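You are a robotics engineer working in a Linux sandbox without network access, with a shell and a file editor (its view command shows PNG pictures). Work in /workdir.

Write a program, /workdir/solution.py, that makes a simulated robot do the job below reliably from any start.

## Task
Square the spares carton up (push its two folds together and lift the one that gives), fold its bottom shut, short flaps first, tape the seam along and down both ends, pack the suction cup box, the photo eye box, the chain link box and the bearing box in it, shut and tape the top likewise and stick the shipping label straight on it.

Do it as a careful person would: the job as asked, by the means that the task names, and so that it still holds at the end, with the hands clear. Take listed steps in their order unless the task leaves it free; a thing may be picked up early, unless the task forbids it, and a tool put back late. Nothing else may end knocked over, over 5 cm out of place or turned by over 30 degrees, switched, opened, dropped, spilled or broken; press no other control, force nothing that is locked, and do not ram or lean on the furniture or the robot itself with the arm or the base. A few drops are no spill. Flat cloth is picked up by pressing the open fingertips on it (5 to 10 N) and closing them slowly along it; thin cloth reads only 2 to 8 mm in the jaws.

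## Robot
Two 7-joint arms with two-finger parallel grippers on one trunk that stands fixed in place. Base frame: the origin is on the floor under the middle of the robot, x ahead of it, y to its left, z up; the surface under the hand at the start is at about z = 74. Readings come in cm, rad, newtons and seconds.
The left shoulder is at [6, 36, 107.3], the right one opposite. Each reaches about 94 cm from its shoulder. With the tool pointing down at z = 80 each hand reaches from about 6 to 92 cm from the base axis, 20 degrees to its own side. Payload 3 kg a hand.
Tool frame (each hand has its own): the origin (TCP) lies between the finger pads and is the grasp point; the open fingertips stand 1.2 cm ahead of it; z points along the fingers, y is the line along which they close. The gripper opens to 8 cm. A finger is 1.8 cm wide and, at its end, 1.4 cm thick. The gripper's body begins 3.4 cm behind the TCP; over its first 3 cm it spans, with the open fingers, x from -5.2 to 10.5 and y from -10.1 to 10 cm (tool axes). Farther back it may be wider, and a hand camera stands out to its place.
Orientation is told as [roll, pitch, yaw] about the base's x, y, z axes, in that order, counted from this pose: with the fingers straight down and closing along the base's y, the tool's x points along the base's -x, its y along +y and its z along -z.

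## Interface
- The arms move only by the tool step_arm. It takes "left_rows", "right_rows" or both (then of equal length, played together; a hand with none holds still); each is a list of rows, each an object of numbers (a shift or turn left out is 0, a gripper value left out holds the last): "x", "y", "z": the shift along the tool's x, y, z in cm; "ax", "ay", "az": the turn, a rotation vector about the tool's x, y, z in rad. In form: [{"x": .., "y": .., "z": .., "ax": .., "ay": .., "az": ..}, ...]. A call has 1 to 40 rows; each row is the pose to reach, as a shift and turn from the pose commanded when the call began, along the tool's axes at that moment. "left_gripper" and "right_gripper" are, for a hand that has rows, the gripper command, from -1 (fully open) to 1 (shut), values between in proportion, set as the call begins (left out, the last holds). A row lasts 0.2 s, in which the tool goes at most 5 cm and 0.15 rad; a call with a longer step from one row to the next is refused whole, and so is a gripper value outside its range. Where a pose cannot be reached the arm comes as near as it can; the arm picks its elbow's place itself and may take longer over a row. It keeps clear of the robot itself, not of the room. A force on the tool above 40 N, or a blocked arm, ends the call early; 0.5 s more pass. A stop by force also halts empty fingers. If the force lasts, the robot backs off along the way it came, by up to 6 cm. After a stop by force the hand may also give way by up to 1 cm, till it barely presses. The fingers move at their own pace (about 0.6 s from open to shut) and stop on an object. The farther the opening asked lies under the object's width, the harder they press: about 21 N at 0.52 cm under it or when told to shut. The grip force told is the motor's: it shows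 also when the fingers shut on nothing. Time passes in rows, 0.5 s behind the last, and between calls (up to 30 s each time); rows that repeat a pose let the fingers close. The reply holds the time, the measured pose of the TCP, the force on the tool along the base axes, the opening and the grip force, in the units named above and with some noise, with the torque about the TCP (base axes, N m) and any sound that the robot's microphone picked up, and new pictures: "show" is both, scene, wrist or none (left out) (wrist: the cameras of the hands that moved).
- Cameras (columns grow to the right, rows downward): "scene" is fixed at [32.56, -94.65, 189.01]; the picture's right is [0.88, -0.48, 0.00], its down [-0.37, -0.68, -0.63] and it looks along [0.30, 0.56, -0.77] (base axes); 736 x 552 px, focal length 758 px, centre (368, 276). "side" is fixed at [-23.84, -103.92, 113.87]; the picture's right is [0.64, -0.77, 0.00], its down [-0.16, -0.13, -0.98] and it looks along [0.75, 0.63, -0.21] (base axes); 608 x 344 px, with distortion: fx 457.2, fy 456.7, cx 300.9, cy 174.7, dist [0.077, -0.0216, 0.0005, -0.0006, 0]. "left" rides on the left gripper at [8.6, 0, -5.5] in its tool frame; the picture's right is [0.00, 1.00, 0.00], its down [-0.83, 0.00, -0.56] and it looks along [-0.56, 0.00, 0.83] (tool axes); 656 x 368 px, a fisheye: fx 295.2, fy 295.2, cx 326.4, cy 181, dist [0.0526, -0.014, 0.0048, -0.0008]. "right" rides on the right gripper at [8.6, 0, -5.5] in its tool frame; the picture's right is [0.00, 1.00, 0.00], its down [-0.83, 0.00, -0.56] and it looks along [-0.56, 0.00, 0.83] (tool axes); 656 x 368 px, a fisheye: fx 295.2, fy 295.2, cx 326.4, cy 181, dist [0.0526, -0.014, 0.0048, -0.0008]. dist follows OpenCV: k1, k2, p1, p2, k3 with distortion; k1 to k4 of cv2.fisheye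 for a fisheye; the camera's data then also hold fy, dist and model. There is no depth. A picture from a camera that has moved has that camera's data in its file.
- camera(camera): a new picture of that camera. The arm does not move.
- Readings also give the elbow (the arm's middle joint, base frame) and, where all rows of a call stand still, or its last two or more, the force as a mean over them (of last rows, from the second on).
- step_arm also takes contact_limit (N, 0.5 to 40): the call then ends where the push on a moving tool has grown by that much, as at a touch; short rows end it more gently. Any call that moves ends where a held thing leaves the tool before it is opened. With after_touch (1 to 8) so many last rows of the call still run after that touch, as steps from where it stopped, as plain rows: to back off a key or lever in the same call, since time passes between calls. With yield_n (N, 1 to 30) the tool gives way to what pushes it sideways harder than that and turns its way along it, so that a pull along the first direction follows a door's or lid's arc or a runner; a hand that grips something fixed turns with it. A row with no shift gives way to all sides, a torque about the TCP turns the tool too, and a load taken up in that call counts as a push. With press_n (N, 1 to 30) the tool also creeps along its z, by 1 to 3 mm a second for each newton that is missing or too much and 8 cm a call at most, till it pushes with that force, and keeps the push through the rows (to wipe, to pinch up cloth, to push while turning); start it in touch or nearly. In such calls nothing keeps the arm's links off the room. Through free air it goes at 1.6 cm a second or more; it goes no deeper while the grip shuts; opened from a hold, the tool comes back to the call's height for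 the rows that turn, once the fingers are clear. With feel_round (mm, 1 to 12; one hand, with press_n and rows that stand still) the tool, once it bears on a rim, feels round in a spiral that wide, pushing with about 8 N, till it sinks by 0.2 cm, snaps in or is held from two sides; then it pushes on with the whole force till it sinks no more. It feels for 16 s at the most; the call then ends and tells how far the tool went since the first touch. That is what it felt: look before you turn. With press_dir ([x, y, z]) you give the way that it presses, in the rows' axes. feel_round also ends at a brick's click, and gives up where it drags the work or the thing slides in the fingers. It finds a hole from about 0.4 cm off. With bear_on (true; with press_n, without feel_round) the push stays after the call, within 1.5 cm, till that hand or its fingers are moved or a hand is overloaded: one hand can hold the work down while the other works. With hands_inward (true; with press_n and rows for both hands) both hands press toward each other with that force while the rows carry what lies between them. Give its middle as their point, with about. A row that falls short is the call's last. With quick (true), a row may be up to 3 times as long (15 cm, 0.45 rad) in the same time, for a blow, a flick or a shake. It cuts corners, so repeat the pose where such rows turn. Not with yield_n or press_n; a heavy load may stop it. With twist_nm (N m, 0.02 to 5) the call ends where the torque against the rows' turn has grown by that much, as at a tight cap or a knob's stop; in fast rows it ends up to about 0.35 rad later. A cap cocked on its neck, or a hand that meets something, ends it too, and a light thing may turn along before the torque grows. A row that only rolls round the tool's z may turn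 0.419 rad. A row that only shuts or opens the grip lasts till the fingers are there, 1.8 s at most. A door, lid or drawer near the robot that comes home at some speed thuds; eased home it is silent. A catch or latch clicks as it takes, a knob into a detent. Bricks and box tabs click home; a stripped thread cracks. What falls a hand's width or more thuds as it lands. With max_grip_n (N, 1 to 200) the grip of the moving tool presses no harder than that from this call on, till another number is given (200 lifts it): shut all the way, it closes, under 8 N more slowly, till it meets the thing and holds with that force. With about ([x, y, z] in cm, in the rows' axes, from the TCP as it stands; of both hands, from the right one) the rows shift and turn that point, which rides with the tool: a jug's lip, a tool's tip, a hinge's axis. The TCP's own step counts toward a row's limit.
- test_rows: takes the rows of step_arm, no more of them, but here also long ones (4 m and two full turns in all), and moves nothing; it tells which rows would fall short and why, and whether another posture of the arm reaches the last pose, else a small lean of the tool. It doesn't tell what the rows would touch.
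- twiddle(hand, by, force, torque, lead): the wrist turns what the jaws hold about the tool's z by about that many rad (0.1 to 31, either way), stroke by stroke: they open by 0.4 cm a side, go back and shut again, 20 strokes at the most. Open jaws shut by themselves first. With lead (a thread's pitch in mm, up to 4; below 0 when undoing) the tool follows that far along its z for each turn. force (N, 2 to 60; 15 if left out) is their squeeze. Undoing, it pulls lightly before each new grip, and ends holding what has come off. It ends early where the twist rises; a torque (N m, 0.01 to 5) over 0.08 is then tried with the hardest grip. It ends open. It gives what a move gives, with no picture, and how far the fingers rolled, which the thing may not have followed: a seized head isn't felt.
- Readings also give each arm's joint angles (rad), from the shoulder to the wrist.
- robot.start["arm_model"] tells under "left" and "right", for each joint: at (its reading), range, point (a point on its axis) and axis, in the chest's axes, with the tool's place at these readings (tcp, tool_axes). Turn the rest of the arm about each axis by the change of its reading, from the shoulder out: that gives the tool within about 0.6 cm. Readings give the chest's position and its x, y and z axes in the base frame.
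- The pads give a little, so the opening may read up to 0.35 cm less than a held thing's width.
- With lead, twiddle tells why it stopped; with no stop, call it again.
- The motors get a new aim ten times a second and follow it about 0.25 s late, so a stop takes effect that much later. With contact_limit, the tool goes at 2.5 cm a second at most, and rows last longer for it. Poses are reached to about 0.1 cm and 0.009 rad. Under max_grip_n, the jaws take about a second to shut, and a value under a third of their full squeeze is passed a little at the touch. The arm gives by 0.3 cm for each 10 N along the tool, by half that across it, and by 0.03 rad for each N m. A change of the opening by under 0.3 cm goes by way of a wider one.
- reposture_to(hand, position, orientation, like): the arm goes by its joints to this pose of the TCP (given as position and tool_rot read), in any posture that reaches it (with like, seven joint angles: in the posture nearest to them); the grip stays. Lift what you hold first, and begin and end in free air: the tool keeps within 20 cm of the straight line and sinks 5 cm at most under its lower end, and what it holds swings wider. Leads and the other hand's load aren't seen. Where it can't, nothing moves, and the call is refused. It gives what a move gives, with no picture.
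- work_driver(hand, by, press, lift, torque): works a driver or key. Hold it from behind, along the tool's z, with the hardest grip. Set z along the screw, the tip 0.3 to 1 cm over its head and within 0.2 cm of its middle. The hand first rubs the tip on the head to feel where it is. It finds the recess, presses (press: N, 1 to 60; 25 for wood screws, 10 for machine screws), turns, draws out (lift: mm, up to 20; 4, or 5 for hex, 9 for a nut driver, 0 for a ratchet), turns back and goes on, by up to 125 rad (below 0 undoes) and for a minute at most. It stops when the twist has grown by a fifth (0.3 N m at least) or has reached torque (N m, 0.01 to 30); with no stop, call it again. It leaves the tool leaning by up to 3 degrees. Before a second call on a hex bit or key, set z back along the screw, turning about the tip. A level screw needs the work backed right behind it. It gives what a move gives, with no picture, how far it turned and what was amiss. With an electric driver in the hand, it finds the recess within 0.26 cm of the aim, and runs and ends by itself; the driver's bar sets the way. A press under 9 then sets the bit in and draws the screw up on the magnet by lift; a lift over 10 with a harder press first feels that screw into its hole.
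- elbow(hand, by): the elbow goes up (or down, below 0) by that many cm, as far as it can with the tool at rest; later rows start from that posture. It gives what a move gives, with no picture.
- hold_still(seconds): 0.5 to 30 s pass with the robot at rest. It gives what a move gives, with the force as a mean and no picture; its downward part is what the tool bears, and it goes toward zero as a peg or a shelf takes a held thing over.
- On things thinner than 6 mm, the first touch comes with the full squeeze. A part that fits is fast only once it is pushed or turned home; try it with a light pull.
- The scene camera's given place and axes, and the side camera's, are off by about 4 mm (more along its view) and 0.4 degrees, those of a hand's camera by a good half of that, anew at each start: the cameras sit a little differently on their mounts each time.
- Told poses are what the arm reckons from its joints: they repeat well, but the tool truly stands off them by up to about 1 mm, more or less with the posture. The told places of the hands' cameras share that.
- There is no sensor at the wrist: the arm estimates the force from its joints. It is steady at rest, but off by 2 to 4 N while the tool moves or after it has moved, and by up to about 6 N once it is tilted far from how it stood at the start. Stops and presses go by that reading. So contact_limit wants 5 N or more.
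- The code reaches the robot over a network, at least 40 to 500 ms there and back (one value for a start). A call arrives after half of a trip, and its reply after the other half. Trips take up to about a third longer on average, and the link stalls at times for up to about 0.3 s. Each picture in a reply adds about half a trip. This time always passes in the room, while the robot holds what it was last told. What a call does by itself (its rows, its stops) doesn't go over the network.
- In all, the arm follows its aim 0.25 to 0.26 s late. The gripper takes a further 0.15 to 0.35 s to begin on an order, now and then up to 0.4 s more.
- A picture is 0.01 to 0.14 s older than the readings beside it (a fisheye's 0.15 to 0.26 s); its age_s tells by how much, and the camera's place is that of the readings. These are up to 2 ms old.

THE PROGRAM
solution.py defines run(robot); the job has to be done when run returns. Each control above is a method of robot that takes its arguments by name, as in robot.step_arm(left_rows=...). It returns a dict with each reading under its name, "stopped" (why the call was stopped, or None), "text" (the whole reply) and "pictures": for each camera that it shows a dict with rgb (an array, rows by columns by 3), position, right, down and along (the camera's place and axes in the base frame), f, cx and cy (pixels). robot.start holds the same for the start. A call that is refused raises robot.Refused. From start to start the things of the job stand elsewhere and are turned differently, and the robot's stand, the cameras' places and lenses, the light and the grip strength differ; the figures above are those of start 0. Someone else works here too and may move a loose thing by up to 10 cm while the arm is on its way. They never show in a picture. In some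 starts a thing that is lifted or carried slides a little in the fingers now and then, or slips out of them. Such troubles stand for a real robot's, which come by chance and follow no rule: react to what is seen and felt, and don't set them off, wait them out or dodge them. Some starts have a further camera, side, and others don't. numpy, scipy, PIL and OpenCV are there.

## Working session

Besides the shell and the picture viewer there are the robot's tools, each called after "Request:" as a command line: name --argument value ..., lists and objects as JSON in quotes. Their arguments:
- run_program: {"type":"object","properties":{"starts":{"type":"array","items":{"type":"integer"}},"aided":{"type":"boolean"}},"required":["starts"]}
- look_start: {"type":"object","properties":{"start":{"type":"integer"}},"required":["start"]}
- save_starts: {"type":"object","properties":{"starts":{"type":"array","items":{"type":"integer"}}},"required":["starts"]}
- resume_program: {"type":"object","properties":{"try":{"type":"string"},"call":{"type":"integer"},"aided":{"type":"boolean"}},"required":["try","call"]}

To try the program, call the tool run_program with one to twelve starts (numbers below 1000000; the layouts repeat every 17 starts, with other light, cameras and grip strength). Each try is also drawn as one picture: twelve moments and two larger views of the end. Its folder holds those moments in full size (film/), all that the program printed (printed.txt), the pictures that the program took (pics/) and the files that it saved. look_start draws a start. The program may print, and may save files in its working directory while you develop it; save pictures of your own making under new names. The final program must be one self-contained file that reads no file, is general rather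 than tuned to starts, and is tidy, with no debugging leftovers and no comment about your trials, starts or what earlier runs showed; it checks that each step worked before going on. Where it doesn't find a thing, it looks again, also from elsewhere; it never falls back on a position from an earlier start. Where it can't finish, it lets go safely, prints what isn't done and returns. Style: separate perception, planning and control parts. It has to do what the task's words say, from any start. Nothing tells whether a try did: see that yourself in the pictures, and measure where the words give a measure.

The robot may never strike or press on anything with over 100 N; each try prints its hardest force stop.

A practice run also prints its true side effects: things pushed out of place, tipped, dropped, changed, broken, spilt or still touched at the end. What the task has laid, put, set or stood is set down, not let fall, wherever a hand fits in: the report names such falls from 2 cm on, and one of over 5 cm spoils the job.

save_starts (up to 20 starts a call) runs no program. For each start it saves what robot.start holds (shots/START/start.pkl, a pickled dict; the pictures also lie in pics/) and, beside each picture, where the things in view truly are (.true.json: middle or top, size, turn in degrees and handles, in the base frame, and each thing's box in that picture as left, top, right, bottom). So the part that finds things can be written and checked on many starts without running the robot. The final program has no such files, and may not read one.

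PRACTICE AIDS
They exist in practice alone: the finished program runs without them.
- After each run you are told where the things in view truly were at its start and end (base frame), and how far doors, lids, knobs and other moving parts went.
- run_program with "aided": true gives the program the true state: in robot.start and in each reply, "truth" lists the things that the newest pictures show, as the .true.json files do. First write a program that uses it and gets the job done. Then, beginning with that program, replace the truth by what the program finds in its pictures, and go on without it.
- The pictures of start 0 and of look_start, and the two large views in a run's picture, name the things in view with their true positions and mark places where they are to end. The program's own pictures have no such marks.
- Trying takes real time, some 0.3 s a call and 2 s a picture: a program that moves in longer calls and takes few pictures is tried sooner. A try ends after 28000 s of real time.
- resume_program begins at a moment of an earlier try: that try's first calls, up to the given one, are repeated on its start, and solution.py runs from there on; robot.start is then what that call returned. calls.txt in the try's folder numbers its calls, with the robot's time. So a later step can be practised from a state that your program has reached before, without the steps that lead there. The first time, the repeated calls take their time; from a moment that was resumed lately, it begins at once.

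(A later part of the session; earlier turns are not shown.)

```bash
cd /workdir && cat src/5b_finding.py
```

```text
# ============================================== perception: finding the things

SLIGHTLY = (0.5, 0.5, 3.0)      # spreads of a shift and a turn


def likely_places(pictures, points, paint, radius, count, around=()):
    """Middles of the patches of a paint, of about that radius, among a grid of points."""
    votes, weights = 0.0, 0.1
    for picture in pictures:
        weight = picture.shows(points, around) * (45 / norm(points - picture.pose.p).clip(min=45)) ** 2
        votes, weights = votes + weight * picture.read(picture.tint(paint), points)[0], weights + weight
    patches = np.subtract(*(cv2.GaussianBlur(votes / weights, (0, 0), size * radius, borderType=cv2.BORDER_CONSTANT) for size in (1.4, 3)))
    peaks = (patches == cv2.dilate(patches, np.ones((9, 9)))) & (patches > max(0.012, 0.15 * patches.max()))
    return points[peaks][np.argsort(-patches[peaks])[:count]]


def nearest_views(pictures, thing, around, count=3):
    points = thing.outline().mean(1)
    return sorted(pictures, key=lambda picture: -picture.shows(points, around).sum() / picture.pose.distance(thing.pose))[:count]


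def best_fit(pictures, guesses, span, turn, around=(), pivot=None, least=(0.2, 0.3)):
    """The best of some guesses at a rigid thing, fitted; None unless its edges and its paint agree at least so well."""
    def fitted(guess):
        views = nearest_views(pictures, guess, around)
        return searched(views, searched(views, guess, span, turn, 0.8, around, pivot), 0.6, 8, 0.3, around, pivot)

    found = max(map(fitted, guesses), key=lambda found: agreement(pictures, found, around), default=None)
    if found is None:
        return None
    found = refined(pictures, partial(found.slid, pivot or at(*found.pose.p)), SLIGHTLY, around)
    return found if np.greater(agreement(pictures, found, around)[1:], least).all() else None


def ways_to_lie(spare, x, y, ground):
    sizes = [spare.size[first:] + spare.size[:first] for first in range(3)]
    return [Box(at(x, y, ground + size[2] / 2), size, spare.paint) for size in sizes]


def find_box(pictures, world, spare):
    places = likely_places(pictures, world.bench.grid(0.7 * spare.size[2]), spare.paint, 3.0, 4)
    guesses = [box for x, y, _ in places for box in ways_to_lie(spare, x, y, BENCH_Z)]
    expected = [world.boxes[spare]] if spare in world.boxes else []
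    return best_fit(pictures, guesses + expected, 3.2, 90, world.solids(without=expected))


def tilted(pictures, gun, around):
    views = nearest_views(pictures, gun, around)
    for step, axes in itertools.product((1.0, 0.5, 0.5, 0.3), (rx(90), ry(90), rz(0))):
        gun = searched(views, gun, 2 * step, 25 * step, step, around, gun.pose @ at(*Gun.ROLL, axes))
    return gun


def find_gun(pictures, world):
    """As it rests on the bench or, where that agrees clearly better, leaning on something."""
    around, guesses = world.solids(without=[world.gun]), []
    for height, axes in Gun.WAYS_TO_REST:
        for place in likely_places(pictures, world.bench.grid(height), TAPE, 5.0, 3, around):
            gun = Gun(at(*place, axes) @ at(*-Gun.ROLL))
            guesses.append(searched(nearest_views(pictures, gun, around), gun, 4.5, 180, 1.5, around, at(*place)))
    guesses = sorted(guesses, key=lambda gun: agreement(pictures, gun, around, 0.9))[-5:]
    resting = best_fit(pictures, guesses, 1.6, 10, around, least=(0.14, 0.25))
    to_beat = max(0.32, 0.1 + agreement(pictures, resting, around).edges) if resting else 0.2
    return best_fit(pictures, [tilted(pictures, gun, around) for gun in guesses], 0, 0, around, least=(to_beat, 0.5)) or resting


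def find_feeder(pictures, world):
    places = likely_places(pictures, world.bench.grid(Feeder.HEIGHT), WHITE, 4.0, 4)
    return best_fit(pictures, [Feeder(at(*place)) for place in places], 3.2, 70, world.solids(without=[world.feeder]))


def find_label(pictures, place):
    return best_fit(pictures, [Label(place)], 4.8, 40)


def find_held(pictures, thing, tool):
    """A thing between the fingers, where it may have slid and turned."""
    fits = [best_fit(pictures, [thing], span, turn, pivot=tool @ at(axes=rx(90))) for span, turn in ((0, 0), (2.4, 25))]
    return max(filter(None, fits), key=partial(agreement, pictures), default=None)


def reshaped(pictures, carton, around=()):
    """The carton with its walls and flaps at the angles that the pictures show."""
    def best(options):
        return max(options, key=lambda option: agreement(pictures, option, around, 0.4).total + 2 * (option is options[0]))

    def vary(x, y, yaw, skew, *flaps):
        return replace(carton.moved(x, y, yaw), flaps=tuple(np.add(carton.flaps, flaps))).with_skew(carton.skew + skew)

    if carton.flaps == SHUT:
        return refined(pictures, replace(carton, skew=90.0).moved, SLIGHTLY, around)
    for which in () if carton.lies else (BACK_FLAP, FRONT_FLAP, LEFT_FLAP, RIGHT_FLAP):
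        carton = best([carton] + [carton.with_flap(which, angle) for angle in range(-95, 96, 5)])
    return refined(pictures, vary, SLIGHTLY + (3,) * 5, around)


def find_carton(pictures, world, guesses):
    """The carton in about one of the guessed shapes, near where it was guessed or, failing that, farther off."""
    around = world.solids(without=[world.carton])

    def fitted(guess, span, turn):
        views = nearest_views(pictures, guess, around)
        return reshaped(views, searched(views, searched(views, guess, span, turn, 1.2, around), 1.2, 6, 0.4, around), around)

    for span, turn, enough in ((2.4, 10, 0.3), (13, 50, 0.3), (25, 50, 0.22)):
        found = max((fitted(guess, span, turn) for guess in guesses), key=lambda found: agreement(pictures, found, around))
        if agreement(pictures, found, around).edges > enough:
            return found
    return None


def track_carton(pictures, carton, around=()):
    """The carton's exact place, if it still stands about where it did."""
    near, far = (refined(pictures, searched(pictures, guess, 1.5, 5, 0.5, around).moved, SLIGHTLY, around)
                 for guess in (carton, searched(pictures, carton, 11, 20, 1.2, around)))
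    here, there = agreement(pictures, near, around), agreement(pictures, far, around)
    return near if here.edges > 0.23 and (here.total > there.total or near.pose.distance(far.pose) < 0.5) else None


def find_packed(pictures, carton, spare):
    """A box in the open carton, told in the carton's frame."""
    walls, floor = carton.solids(), carton.pose.p[2] + FLOOR
    x, y = np.mgrid[-HALF_WIDTH:HALF_WIDTH:0.5, -HALF_LENGTH:HALF_LENGTH:0.5]
    places = likely_places(pictures, carton.pose.to_base(np.dstack([x, y, 0 * x])), spare.paint, 3.0, 2)
    guesses = [box for x, y, _ in places for ground in (floor, floor + 3.1) for box in ways_to_lie(spare, x, y, ground)]
    box = best_fit(pictures, guesses, 3.2, 90, walls)
    if box is None:
        return None
    box = refined(pictures, box.moved, SLIGHTLY + (0.5,), walls)
    return replace(box, pose=carton.pose.inverse() @ box.pose)


def tape_cover(pictures, carton):
    """For the seam and both its ends, the share that is seen to differ from the card on either side."""
    def covered(picture, lines):
        layers = np.log(cv2.GaussianBlur(picture.rgb, (0, 0), 1.2) + 8.0).transpose(2, 0, 1)
        card, tape = 100 * picture.read(layers, lines[..., None, :], np.arange(3))[0].reshape(2, 2, -1, 3)
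        seen = picture.shows(lines.reshape(-1, 3), carton.solids()).reshape(4, -1).all(0)
        return seen & (norm(card[:, None] - tape).min((0, 1)) > 0.13)

    parts = zip(*(carton.tape_lines(aside) for aside in (-5.0, 5.0, -0.8, 0.8)))
    return [np.any([covered(picture, np.array(lines)) for picture in pictures], 0).mean() for lines in parts]


def is_taped(pictures, carton):
    return carton.flaps == SHUT and np.greater(tape_cover(pictures, carton), (0.7, 0.87, 0.7)).all()


def find_flat_carton(pictures, bench):
    guesses = [Carton.lying(x, y, 0) for x, y, _ in likely_places(pictures, bench.grid(1.0), CARD, 10.0, 3)]
    guesses = [searched(nearest_views(pictures, guess, ()), guess, 15, 60, 1.5) for guess in guesses]
    return best_fit(pictures, guesses, 1.6, 6, least=(0.2, -1))


def find_bench(pictures):
    def edge(start, end, direction, places):
        line = pieces_of(np.linspace((*start, BENCH_Z), (*end, BENCH_Z), 60)) + places[0] * np.array(direction)
        shifts = np.outer(places - places[0], direction)
        return places[np.argmax(sum(seen.nearness(0.3, shifts).sum(1) for seen in sightings(pictures, line, ())))]

    return Bench(edge((0, -70), (0, 20), (1, 0, 0), np.arange(48, 64, 0.25)), edge((60, 0), (105, 0), (0, 1, 0), np.arange(15, 60, 0.25)))


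def find_world(pictures):
    world = World(find_bench(pictures))
    world.carton = find_flat_carton(pictures, world.bench)
    world.feeder = find_feeder(pictures, world)
    world.gun = find_gun(pictures, world)
    for spare in SPARES:
        world.boxes[spare] = find_box(pictures, world, spare)
    return world if len(world.things()) == 3 + len(SPARES) else None


def calibrated(pictures, world):
    """How the cameras sit on their mounts, and the world, such that pictures from all sides agree."""
    def changed(change):
        mountings = {hand: Pose(part[:3], Rotation.from_rotvec(part[3:], degrees=True).as_matrix())
                     for hand, part in zip(HANDS, change[:12].reshape(2, 6))}
        carton, gun, feeder, *boxes = (thing.moved(*part) for thing, part in zip(world.things(), change[12:].reshape(-1, 3)))
        return mountings, World(world.bench, carton, gun, feeder, dict(zip(SPARES, boxes)))

    def scene(change):
        mountings, things = changed(change)
        return [picture.remounted(mountings[picture.hand]) for picture in pictures], things

    return changed(best_change(scene, (0.15, 0.15, 0.25, 0.15, 0.15, 0.15) * 2 + SLIGHTLY * len(world.things()), reaches=(3, 2, 1.5, 1.2, 1.2)))
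```

```bash
cd /workdir && cat src/6_routines.py
```

```text
# ================================================== planning: how the hands move

class Waypoint(NamedTuple):
    left: Pose = None
    right: Pose = None
    load: object = None         # the thing that the hands move, as it then stands

    def poses(self):
        return {hand: pose for hand, pose in zip(HANDS, self) if pose is not None}

    def reach(self):
        return min(reach(hand, pose) for hand, pose in self.poses().items())


class Stroke(NamedTuple):
    """A routine is a list of strokes. Its first one is in free air, with the work in view."""
    waypoints: tuple
    speed: float = 12.0         # cm/s
    gap: float = None           # of the fingers, set as the stroke begins
    dwell: float = 0.0          # seconds of rest at its end
    limit: float = None         # push that tells of an unplanned touch
    holds: float = None         # thickness that has to be between the fingers afterwards
    press: np.ndarray = None    # force that takes the place of the waypoints' position along it
    bear_on: bool = False       # whether that force stays after the stroke


def stroke(*waypoints, **how):
    return Stroke(waypoints, **how)


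def pinch(waypoint, thickness=None):
    return stroke(waypoint, gap=0.0, dwell=0.8, holds=thickness)


def hold_down(waypoint, push):
    return stroke(waypoint, press=-push * UP, dwell=1.4, bear_on=True)


TOUCH = 12.0
END_OF = {LEFT: LEFT_FLAP, RIGHT: RIGHT_FLAP}
MID_TIP, CAMERA_TIP, BACK_TIP = (np.array([x, 0, TIP]) for x in (0, TIP_SIDE, -TIP_SIDE))


def touching(frame, point, axes, fingertip):
    """The tool with these axes and a point of its fingertips at a point, both told in a frame."""
    return frame @ at(*point, axes) @ at(*-fingertip)


def pushing(carton, which, angle, lever, axes, fingertip=MID_TIP, aside=0.0, onto_face=1.0):
    """The tool with a fingertip on the outer face of a flap; its axes are told in the wall's frame."""
    axes = ry(angle) @ axes
    stand_off = BOARD + onto_face * np.abs(axes[0, :2]) @ (TIP_SIDE, FINGER / 2)
    return touching(carton.flap(which, angle), (stand_off, aside, lever), axes, fingertip)


def gliding(carton, spot, count=8):
    """The carton on its way to a spot, just over the bench."""
    return [carton.toward(spot, share).moved(up=0.7) for share in np.linspace(0, 1, count)]


def dragging(carton, spot, turn_by=1.0):
    """Slides the flat carton under the fingertips; it has turned at that share of the way."""
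    def on_top(flat, up=0.0):
        height = flat.wall(BACK_FLAP).p[2] + BOARD + TIP + up
        return Waypoint(right=at(*flat.pose.p[:2], height, hanging(flat.pose.yaw - 90)), load=flat)

    def between(step):
        turned = carton.pose.toward(spot.pose, min(1.0, step / steps / turn_by))
        return replace(spot, pose=Pose(mix(carton.pose.p, spot.pose.p, step / steps), turned.R) @ at(y=sway * (step % 2)))

    steps = 14
    sway = max(0, 0.9 * carton.pose.angle(spot.pose) - carton.pose.distance(spot.pose)) / steps     # it turns only while it slides
    return [stroke(on_top(carton, 16), gap=WIDE_OPEN),
            stroke(on_top(carton, 1)),
            stroke(on_top(between(0)), press=-12 * UP, dwell=1.6),
            stroke(*(on_top(between(step + 1)) for step in range(steps)), speed=3.5, press=-12 * UP),
            stroke(on_top(spot, 14))]


def opening(carton):
    """Pushes the folds of the flat carton together and lifts the right one."""
    ground = at(*carton.wall(FRONT_FLAP).p[:2], BENCH_Z, rz(carton.pose.yaw))

    def left(y, z, tilt=6.0):
        return touching(ground, (0, y, z), hanging(90, -tilt), BACK_TIP)

    def right(y, z):
        return touching(ground, (0, y, z), hanging(-90), BACK_TIP)

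    def under_fold(skew, slack, below):
        return right(-10.8 - 2 * HALF_WIDTH * cos(skew) - slack, 2 * HALF_WIDTH * sin(skew) - below)

    def raising(share):
        return Waypoint(left(11.5, 0.3 + 1.5 * share, 6 + 22 * min(1, 1.2 * share)),
                        under_fold(mix(26, 82, share), min(0.3, 1.5 * share), 0.35 + 1.8 * share))

    inward = ground.R[:, 1]
    return [stroke(Waypoint(left(12.3, 16), right(-27.2, 16)), gap=2.8),
            stroke(Waypoint(left(12.3, 2), right(-27.2, 2))),
            stroke(Waypoint(left(12.3, 0.3), right(-27.2, 0.25)), limit=TOUCH),
            stroke(Waypoint(left(11.5, 0.3), right(-26.5, 0.25)), speed=4),
            stroke(Waypoint(right=right(-25.4, 0.25)), press=10 * inward, dwell=1.6),
            stroke(Waypoint(right=right(-25.0, 0.25)), press=26 * inward, dwell=0.8),
            stroke(Waypoint(right=right(-25.0, 2.75)), press=26 * inward, speed=1.0),
            stroke(Waypoint(right=right(-24.3, 6.25)), press=10 * inward, speed=1.25),
            stroke(*(raising(share) for share in shares(24)), dwell=1.0),
            stroke(*(Waypoint(right=under_fold(mix(82, 36, share), 0.3 + share, 2.15 - share)) for share in shares(12))),
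            stroke(Waypoint(left(15, 20, 10), right(-28.5, 20)))]


def standing_up(carton, spot):
    """Takes the opened carton by its back flap and sets it on its far flaps."""
    def by_flap(tube, tilt, back=0.0, up=0.0):
        tool = tube.flap(BACK_FLAP, 0) @ at(0, -6, 6.2 + back, ry(max(0, 20 - tilt)) @ hanging(90, 35))
        return Waypoint(right=tool.raised(up), load=tube)

    def rising(share):
        tube, tilt = carton.toward(spot, share), mix(first, 90, share)
        lowest = (HALF_WIDTH * sin(tube.skew) + 2 * BOARD) * cos(tilt) + (LONG_CREASE + FLAP) * sin(tilt)
        return by_flap(tube.moved(up=BENCH_Z + lowest + 1.0 - tube.pose.p[2]), tilt)

    first = 0 if carton.lies else 90
    return [stroke(by_flap(carton, first - 18, back=3, up=14), gap=3.2),
            stroke(by_flap(carton, first, back=4)),
            stroke(by_flap(carton, first), limit=TOUCH),
            pinch(by_flap(carton, first), 2 * BOARD),
            stroke(*(rising(share) for share in shares(18)), holds=2 * BOARD),
            stroke(by_flap(spot, 90), speed=2),
            stroke(by_flap(spot, 90), gap=1.2, dwell=0.4),
            stroke(by_flap(spot, 90, up=4), speed=6)]


def by_short_flaps(carton, up=0.0, splay=None):
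    def tool(which):
        angle = carton.flaps[which] if splay is None else -splay
        return (carton.flap(which, angle) @ at(0, 0, 6, ry(max(0, angle + 5)) @ hanging(-90))).raised(up)

    return Waypoint(tool(LEFT_FLAP), tool(RIGHT_FLAP), carton)


def carrying_by_flaps(carton, spot, overbend=None, splay=5.0):
    """Takes the open carton to a spot; walls that are bent over on the way spring back to square."""
    def carried(start, end, count):
        return (by_short_flaps(tube, splay=5) for tube in gliding(start, end, count))

    if overbend is None:
        way = [stroke(*carried(carton, spot, 14))]
    else:
        bent = replace(spot.moved(yaw=(90 - overbend) / 3), skew=overbend)
        way = [stroke(*carried(carton, bent, 24), dwell=2.0), stroke(*carried(bent, spot, 9))]
    return [stroke(by_short_flaps(carton, 11), gap=np.interp(carton.skew, (25, 60), (2.0, 4.0))),
            stroke(by_short_flaps(carton, 3.2)),
            stroke(by_short_flaps(carton), limit=TOUCH),
            pinch(by_short_flaps(carton), 2 * BOARD),
            *way,
            stroke(by_short_flaps(spot, splay=5), speed=2, holds=2 * BOARD),
            stroke(by_short_flaps(spot, splay=splay), by_short_flaps(spot, splay=5), speed=2),
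            stroke(by_short_flaps(spot, splay=5), gap=3.2, dwell=0.4),
            stroke(by_short_flaps(spot, 5, splay=5), speed=8)]


def by_ends(carton, slack, tilt=16.0, height=3.0):
    """Both hands with their fingertips at the end walls."""
    fingertip = np.array([TIP_SIDE * np.clip((tilt - 90) / 4, -1, 1), 0, TIP])
    point = (BOARD + slack, 0, height - TIP_SIDE - fingertip[0])
    return Waypoint(*(touching(carton.wall(END_OF[hand]), point, hanging(0, -tilt), fingertip) for hand in HANDS), carton)


SQUEEZED = -0.32


def carrying_by_ends(carton, spot):
    """At a carton that stands far off, the hands lean toward the robot."""
    def held(tube, slack, tilt=16.0, height=3.0):
        if far_off:
            return by_ends(replace(tube, pose=tube.pose @ at(z=-1, axes=ry(-25))), slack, tilt / 2, height)._replace(load=tube)
        return by_ends(tube, slack, tilt, height)

    far_off = by_ends(carton, 1.5).reach() < 0.25
    return [stroke(held(carton, 1.5, 6, 17), gap=WIDE_OPEN),
            stroke(held(carton, 1.5), limit=TOUCH),
            stroke(held(carton, SQUEEZED), speed=2),
            stroke(*(held(tube, SQUEEZED) for tube in gliding(carton, spot, 14))),
            stroke(held(spot, SQUEEZED), held(spot, 2), speed=2.5),
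            stroke(held(spot, 3, height=16))]


def turning_over(carton, spot):
    """Rolls the carton between both hands about its long axis."""
    axis = at(0, 0, 1.0)
    aloft = Pose(np.array([spot.pose.p[0] - 4, spot.pose.p[1] + 1, BENCH_Z + 22]), spot.pose.R)
    rolled, landed = aloft @ at(axes=ry(180)), spot.pose @ at(axes=ry(180)) @ axis

    def held(pose, tilt, slack=SQUEEZED):
        return by_ends(replace(carton, pose=pose @ axis.inverse()), slack, tilt, axis.p[2] + TIP_SIDE)

    start = carton.pose @ axis
    return [stroke(by_ends(carton, 2, 30, 16), gap=WIDE_OPEN),
            stroke(held(start, 40, 1.5), limit=TOUCH),
            stroke(held(start, 40), speed=2),
            stroke(*(held(start.toward(aloft, share), mix(40, 75, share)) for share in shares(12))),
            stroke(*(held(aloft @ at(axes=ry(180 * share)), mix(75, 110, share)) for share in shares(30))),
            stroke(held(rolled.toward(landed, 0.5), 110), held(landed.raised(1), 110), speed=8),
            stroke(held(landed.raised(0.05), 110), speed=1.5),
            stroke(held(landed, 110, 3), speed=3.5),
            stroke(held(landed.raised(22), 110, 6)._replace(load=None))]


def flaring(carton):
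    """Bends the front flap outward, so that the hand's camera finds room over it."""
    def steadying(up=0.0):
        return (carton.flap(BACK_FLAP) @ at(0, 0, 4.7, hanging(90))).raised(up)

    def bending(angle, up=0.0):
        axes = ry(-angle) @ hanging(0, -np.interp(angle, (30, 110), (30, 8)))
        return touching(carton.flap(FRONT_FLAP, -angle), (-BOARD, 0, 6), axes, CAMERA_TIP).raised(up)

    def swing(start, end):
        return (Waypoint(right=bending(mix(start, end, share))) for share in shares(abs(end - start) / 6))

    return [stroke(Waypoint(steadying(12), bending(40, 16))),
            stroke(Waypoint(left=steadying(4.5)), gap=4.0),
            stroke(Waypoint(left=steadying()), limit=TOUCH),
            pinch(Waypoint(left=steadying()), 2 * BOARD),
            stroke(Waypoint(right=bending(-12, 5)), Waypoint(right=bending(-12)), gap=WIDE_OPEN, speed=8),
            stroke(*swing(-12, 128), dwell=2.5),
            stroke(*swing(128, 60), Waypoint(right=bending(60, 18))),
            stroke(Waypoint(left=steadying()), gap=3.0, dwell=0.4),
            stroke(Waypoint(left=steadying(8)))]


def folding_short_flaps(carton):
    """Both at once and well past flat, each by the inner finger of a hand that straddles its wall."""
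    def both(angle, up=0.0):
        share = np.clip((angle + 15) / 140, 0, 1)
        axes = ry(5 * (1 - share ** 2)) @ hanging(-90)
        inner_tip = MID_TIP + (0, (WIDE_OPEN + FINGER) / 2, 0)
        return Waypoint(*(pushing(carton, END_OF[hand], angle, mix(5.5, 3.3, share), axes, inner_tip, aside=-3.2).raised(up)
                          for hand in HANDS))

    first = min(0, carton.flaps[LEFT_FLAP], carton.flaps[RIGHT_FLAP]) - 15
    return [stroke(both(first, 12), gap=WIDE_OPEN),
            stroke(both(first, 3)),
            stroke(both(first), limit=TOUCH),
            stroke(*(both(mix(first, 125, share)) for share in shares(24)), dwell=1.6),
            stroke(both(125, 14))]


def folding_long_flaps(carton):
    """The right hand keeps the short flaps down till the back flap lies on them."""
    def on_edge(which, angle, sink=0.4, up=0.0):
        onto_face = np.interp(angle, (35, 80), (0, 1))
        axes = hanging(0, -np.interp(angle, (0, 50), (12, 30)))
        return pushing(carton, which, angle, FLAP - sink - 0.9 * onto_face, axes, aside=4, onto_face=onto_face) @ at(z=-up)

    def on_face(angle, lever=5.8, up=0.0):
        return pushing(carton, FRONT_FLAP, angle, lever, hanging(0, -np.interp(angle, (-80, 0), (50, 25)))).raised(up)

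    def on_short_flaps(up):
        return touching(carton.pose, (-4.7, 0, SHORT_CREASE + BOARD + up), hanging(180), MID_TIP)

    def edge_fold(hand, which, last):
        first = carton.flaps[which] - 1
        return [stroke(Waypoint(**{hand: on_edge(which, first, 0, 0.8)}), gap=2.0),
                stroke(Waypoint(**{hand: on_edge(which, first)}), speed=1),
                stroke(*(Waypoint(**{hand: on_edge(which, mix(first, last, share))}) for share in shares(24)))]

    if carton.flaps[FRONT_FLAP] > -20:
        front = edge_fold(RIGHT, FRONT_FLAP, 91)
    else:
        below = carton.flaps[FRONT_FLAP] - 21
        front = [stroke(Waypoint(right=on_face(below, 10.5, 10)), Waypoint(right=on_face(below, 10.5))),
                 stroke(Waypoint(right=on_face(below)), speed=5),
                 stroke(*(Waypoint(right=on_face(mix(below, 95, share))) for share in shares(32)))]
    return [stroke(Waypoint(on_edge(BACK_FLAP, carton.flaps[BACK_FLAP], 0, 10), on_short_flaps(17)), gap=WIDE_OPEN),
            stroke(Waypoint(right=on_short_flaps(6))),
            stroke(Waypoint(right=on_short_flaps(-0.3)), speed=5),
            *edge_fold(LEFT, BACK_FLAP, 92),
            stroke(Waypoint(right=on_short_flaps(10)), speed=8),
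            *front,
            stroke(front[-1].waypoints[-1], dwell=6.0),
            stroke(Waypoint(on_edge(BACK_FLAP, 20, 0, 4), on_edge(FRONT_FLAP, 20, 0, 4)), speed=7)]


def on_seam(carton, along, lean, up, across=0.0):
    return Waypoint(left=touching(carton.pose, (across, along, LID + up), hanging(90, -lean), CAMERA_TIP))


def holding_shut(carton):
    """The left hand presses both long flaps down, after bringing the one that stands higher inward."""
    back, front = carton.flaps[BACK_FLAP], carton.flaps[FRONT_FLAP]
    higher = min(back, front, 50)
    across = np.sign(front - back) * np.interp(higher, (35, 50), (2.5, 0))
    edge = FLAP * cos(higher)
    return [stroke(on_seam(carton, 5, 25, 16, across), gap=WIDE_OPEN),
            stroke(on_seam(carton, 5, 25, edge + 1, across)),
            stroke(on_seam(carton, 5, 25, edge - 0.5, across), on_seam(carton, 5, 25, 4.3), on_seam(carton, 5, 25, 0), speed=3),
            hold_down(on_seam(carton, 5, 25, 0), 22)]


GUN_GRIP = at(-7.2, -1.7, 0, hanging(180, -37))     # the tool in the gun's frame
GUN_SAG = at(axes=ry(-4))                           # while it is carried flat
GUN_UPRIGHT = np.array([[0, 0, -1.0], [0, -1, 0], [-1, 0, 0]])


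def gun_way(gun, held):
    """From the gun's place on the bench to just over it."""
    places = [gun.pose.raised(up) @ at(-back) for back, up in ((0, 2.5), (3, 6))]
    return [Waypoint(right=place @ held @ GUN_SAG, load=Gun(place)) for place in places]


def over_gun(gun, back=3.0, off=17.0):
    return Waypoint(right=gun.pose @ at(-back, 0, off) @ GUN_GRIP)


def taking_gun(gun):
    return [stroke(over_gun(gun), gap=5.2),
            stroke(over_gun(gun, 0, 5)),
            stroke(over_gun(gun, 0, 0), limit=TOUCH),
            pinch(over_gun(gun, 0, 0), Gun.GRIP_WIDTH),
            stroke(*gun_way(gun, GUN_GRIP), speed=10, holds=Gun.GRIP_WIDTH)]


def toppling_gun(gun, way, hand, axes):
    """Tips a gun that stands on its edge onto its side; the fingertips rise with it."""
    def at_roll(ahead, up, back=0.0):
        tip = gun.pose.to_base(Gun.ROLL) + ahead * way + up * UP
        return Waypoint(**{hand: touching(at(), tip, axes, MID_TIP + back * UP)})

    touch = -Gun.HEIGHT - np.abs(way @ axes[:, :2]) @ (TIP_SIDE, FINGER + 0.5)
    return [stroke(at_roll(touch - 2.5, 2.5, 13), gap=1.0),
            stroke(at_roll(touch - 2.5, 2.5), limit=TOUCH),
            stroke(at_roll(touch, 2.5), at_roll(touch + 3, 4.6), at_roll(touch + 7, 5.2), speed=2.5),
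            stroke(at_roll(touch + 7, 5.2, 13))]


def returning_gun(gun, held):
    way, tool = gun_way(gun, held)[::-1], gun.pose @ held
    return [stroke(way[0], holds=Gun.GRIP_WIDTH),
            stroke(*way[1:], speed=10),
            stroke(Waypoint(right=tool), speed=2),
            stroke(Waypoint(right=tool), gap=6.0, dwell=0.6),
            stroke(Waypoint(right=tool.raised(5)), over_gun(gun))]


def relaying_gun(gun, place, lift, facing, follow, laps):
    """Draws the gun up by its butt till it hangs between the fingers, and trails it down at a place, hub up.

    facing is 1 with the camera toward the gun's head, else -1; the hand follows the butt's arc by that share,
    and turns by so many laps more than it has to.
    """
    length = Gun.ROLLER[0] + Gun.ROLLER_RADIUS - Gun.BUTT[0]

    def arc(lying, azimuth, facing, follow):
        butt, ahead = lying.pose.to_base(Gun.BUTT), lying.pose.R[:, 0]
        return [Pose(butt + follow * length * (1 - cos(angle)) * ahead + (length * sin(angle) + Gun.HEIGHT * (cos(angle) - 1)) * UP,
                     hanging(azimuth, facing * angle * 3 / 8)) for angle in range(0, 81, 5)]

    def through(*poses, **how):
        return stroke(*(Waypoint(right=pose) for pose in poses), **how)

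    azimuth, last_facing = gun.pose.heading + 90 * (1 - facing), facing if gun.hub_up else -facing
    turn = wrapped(place.pose.heading + 90 * (1 - last_facing) - azimuth) + 360 * laps
    up, down = arc(gun, azimuth, facing, follow), arc(place, azimuth + turn, last_facing, 1.15)[::-1]
    aloft = [Pose(mix(up[-1].p, down[0].p, share) + lift * UP, hanging(azimuth + turn * share, 30 * mix(facing, last_facing, share)))
             for share in np.linspace(0, 1, 17)]
    return [through(up[0].raised(17), gap=5.2),
            through(up[0].raised(5)),
            through(up[0], limit=TOUCH),
            pinch(Waypoint(right=up[0]), Gun.GRIP_WIDTH),
            through(*up, speed=7, holds=Gun.GRIP_WIDTH),
            through(*aloft, speed=8, holds=Gun.GRIP_WIDTH),
            through(*down, speed=6),
            through(down[-1], gap=5.2, dwell=0.6),
            through(down[-1].raised(17))]


def roller_at(carton, held, along, up, pitch):
    """The gun's roller over the seam, its handle pitched toward the way it goes."""
    gun = carton.pose @ at(0, along, LID + up, rx(-pitch) @ GUN_UPRIGHT) @ at(*-Gun.ROLLER)
    return Waypoint(right=gun @ held, load=Gun(gun))


BEFORE_TAPING = np.array([-18.0, 4, -45])       # stations of the roller
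AFTER_TAPING = np.array([[17.0, 8, 30], [10, 8, 10], [1, 8, 7], [-8, 8, 0], [-15, 7, -25]])


def route_to_seam(start, carton, held):
    """Poses of the hand that take the gun beside the carton and swing it upright, the roll low over the bench."""
    end, roll = roller_at(carton, held, *BEFORE_TAPING).right, held.inverse() @ at(*Gun.ROLL)
    flat, upright = at(80, -59, BENCH_Z + 9.5, rz(22)), at(*(end @ roll).p[:2], BENCH_Z + 12, (end @ roll).R)
    rolls = [first.toward(last, share) for first, last in ((start @ roll, flat), (flat, upright))
             for share in shares(max(first.distance(last) / 9, first.angle(last) / 22))]
    return [start, *(pose @ roll.inverse() for pose in rolls), end]


def route_from_seam(gun, carton, held):
    """Over the carton's back edge, which is away from the edge of the bench, and on to the gun's place."""
    over = [roller_at(carton.slid(carton.pose, across), held, *station).right for across, station in zip((0, 6, 8, 6, 2), AFTER_TAPING)]
    return over + route_to_seam(gun_way(gun, held)[-1].right, carton, held)[::-1]


def by_label(hand, label, back, up, pitch):
    """The fingers above and below the near end of a label that lies at this pose."""
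    axes = ry(pitch - 90) @ hanging(-90 if hand == LEFT else 90)
    return Waypoint(**{hand: label @ at(-back, 0, up, axes)})


def taking_label(hand, label):
    def tool(back, up, pitch):
        return by_label(hand, label.pose, back, up, pitch)

    return [stroke(tool(18, 11, 33), gap=2.0),
            stroke(tool(9, 1.2, 33)),
            stroke(tool(5.4, 0.5, 33), tool(5.1, 1.15, 27), speed=2),
            pinch(tool(5.1, 1.15, 27)),
            stroke(tool(6.1, 2.65, 27), tool(10.1, 5.15, 27), speed=2.5),
            stroke(tool(15, 16, 27), speed=6)]


def label_place(carton, hand=LEFT):
    """On the lid beside the seam, turned as that hand lays it."""
    return carton.pose @ at(3.4, 0, LID, rz(-90 if hand == LEFT else 90))


def on_label(hand, place, along, up, lean):
    return Waypoint(**{hand: touching(place, (along, 0, up), hanging(0, -lean), CAMERA_TIP)})


def dab(hand, place, along, lean=15):
    over, near, on = (on_label(hand, place, along, up, lean) for up in (2, 0.3, 0))
    return [stroke(over, near, gap=3.0, speed=6), stroke(on, press=-9 * UP, dwell=1.4), stroke(over)]


LABEL_PINCH = at(-5, 0, 13, ry(45))     # where the label hangs from the fingers, as seen from its place


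def laying_label(hand, place, askew=at()):
    """The other hand pins the label down while the fingers come off its glue."""
    def tool(back, up, pitch):
        return by_label(hand, place @ askew.inverse(), back, up, pitch)

    *pinning, lifting = dab(OTHER[hand], place, 3.4, lean=28)
    return [stroke(tool(5, 13, 35)._replace(**on_label(OTHER[hand], place, 9, 24, 6).poses())),
            stroke(tool(4.4, 8, 40), speed=5),
            stroke(tool(4.4, 5, 45), tool(4.4, 2.3, 47), speed=2.5),
            *pinning,
            stroke(tool(4.6, 2.6, 47), gap=1.2, dwell=0.6),
            stroke(tool(9, 2.8, 47), speed=1.5),
            stroke(tool(12, 12, 47), speed=8),
            lifting,
            stroke(on_label(OTHER[hand], place, 9, 14, 15))]


def dabbing_label(place):
    """Presses the label on, from its middle outward."""
    over = stroke(on_label(RIGHT, place, 0, 14, 15))
    return [over, *(step for along in (0.0, -3.8, 3.8) for step in dab(RIGHT, place, along)), over]


class Grasp(NamedTuple):
    hand: str
    tool: Pose          # in the box's frame
    width: float
    gap: float

    def on(self, box, up=0.0, held=True):
        load = replace(box, pose=box.pose.raised(up))
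        return Waypoint(load=load if held else None, **{self.hand: load.pose @ self.tool})


def taking_box(box, grasp):
    return [stroke(Waypoint(**{grasp.hand: box.pose @ grasp.tool @ at(z=-12)}), gap=grasp.gap),
            stroke(grasp.on(box, 3, held=False)),
            stroke(grasp.on(box, held=False), limit=TOUCH),
            pinch(grasp.on(box), grasp.width),
            stroke(grasp.on(box, 1.5), speed=5, holds=grasp.width)]


def carrying_box(grasp, route):
    return [stroke(*map(grasp.on, route), holds=grasp.width)]


def setting_box(grasp, aloft, descent):
    """Lowers a box from aloft through some places."""
    place = descent[-1]
    return [stroke(grasp.on(descent[0], min(aloft.pose.p[2] - descent[0].pose.p[2], 11.5))),
            stroke(*map(grasp.on, descent), limit=TOUCH),
            stroke(grasp.on(place, held=False), gap=min(WIDE_OPEN, grasp.width + 1.4), dwell=0.6),
            stroke(grasp.on(place, 4, held=False), speed=6),
            stroke(grasp.on(place, max(aloft.pose.p[2] - place.pose.p[2], 12), held=False))]


def sliding_box(box, place, push, gap, lead, hand, axes):
    """Draws a box over the bench under a fingertip, which is set down so far ahead of the box's middle."""
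    offset = lead * unit(place.pose.p - box.pose.p)
    lowest = MID_TIP + np.r_[np.clip(-8 * axes[2, :2], -1, 1) * (TIP_SIDE, FINGER + gap / 2), 0]

    def on_top(where, up=0.0, back=0.0):
        tool = touching(at(*where.pose.p + offset), (0, 0, box.size[2] / 2 + up), axes, lowest)
        return Waypoint(**{hand: tool @ at(z=-back)})

    return [stroke(on_top(box, 3, back=9), gap=max(gap, 3.0)),
            stroke(on_top(box, 3), on_top(box, 0.6), gap=gap, speed=8),
            stroke(on_top(box), press=-7 * UP, dwell=1.4),
            stroke(on_top(place), press=-push * UP, speed=3),
            stroke(on_top(place, 3), on_top(place, 3, back=9))]
```

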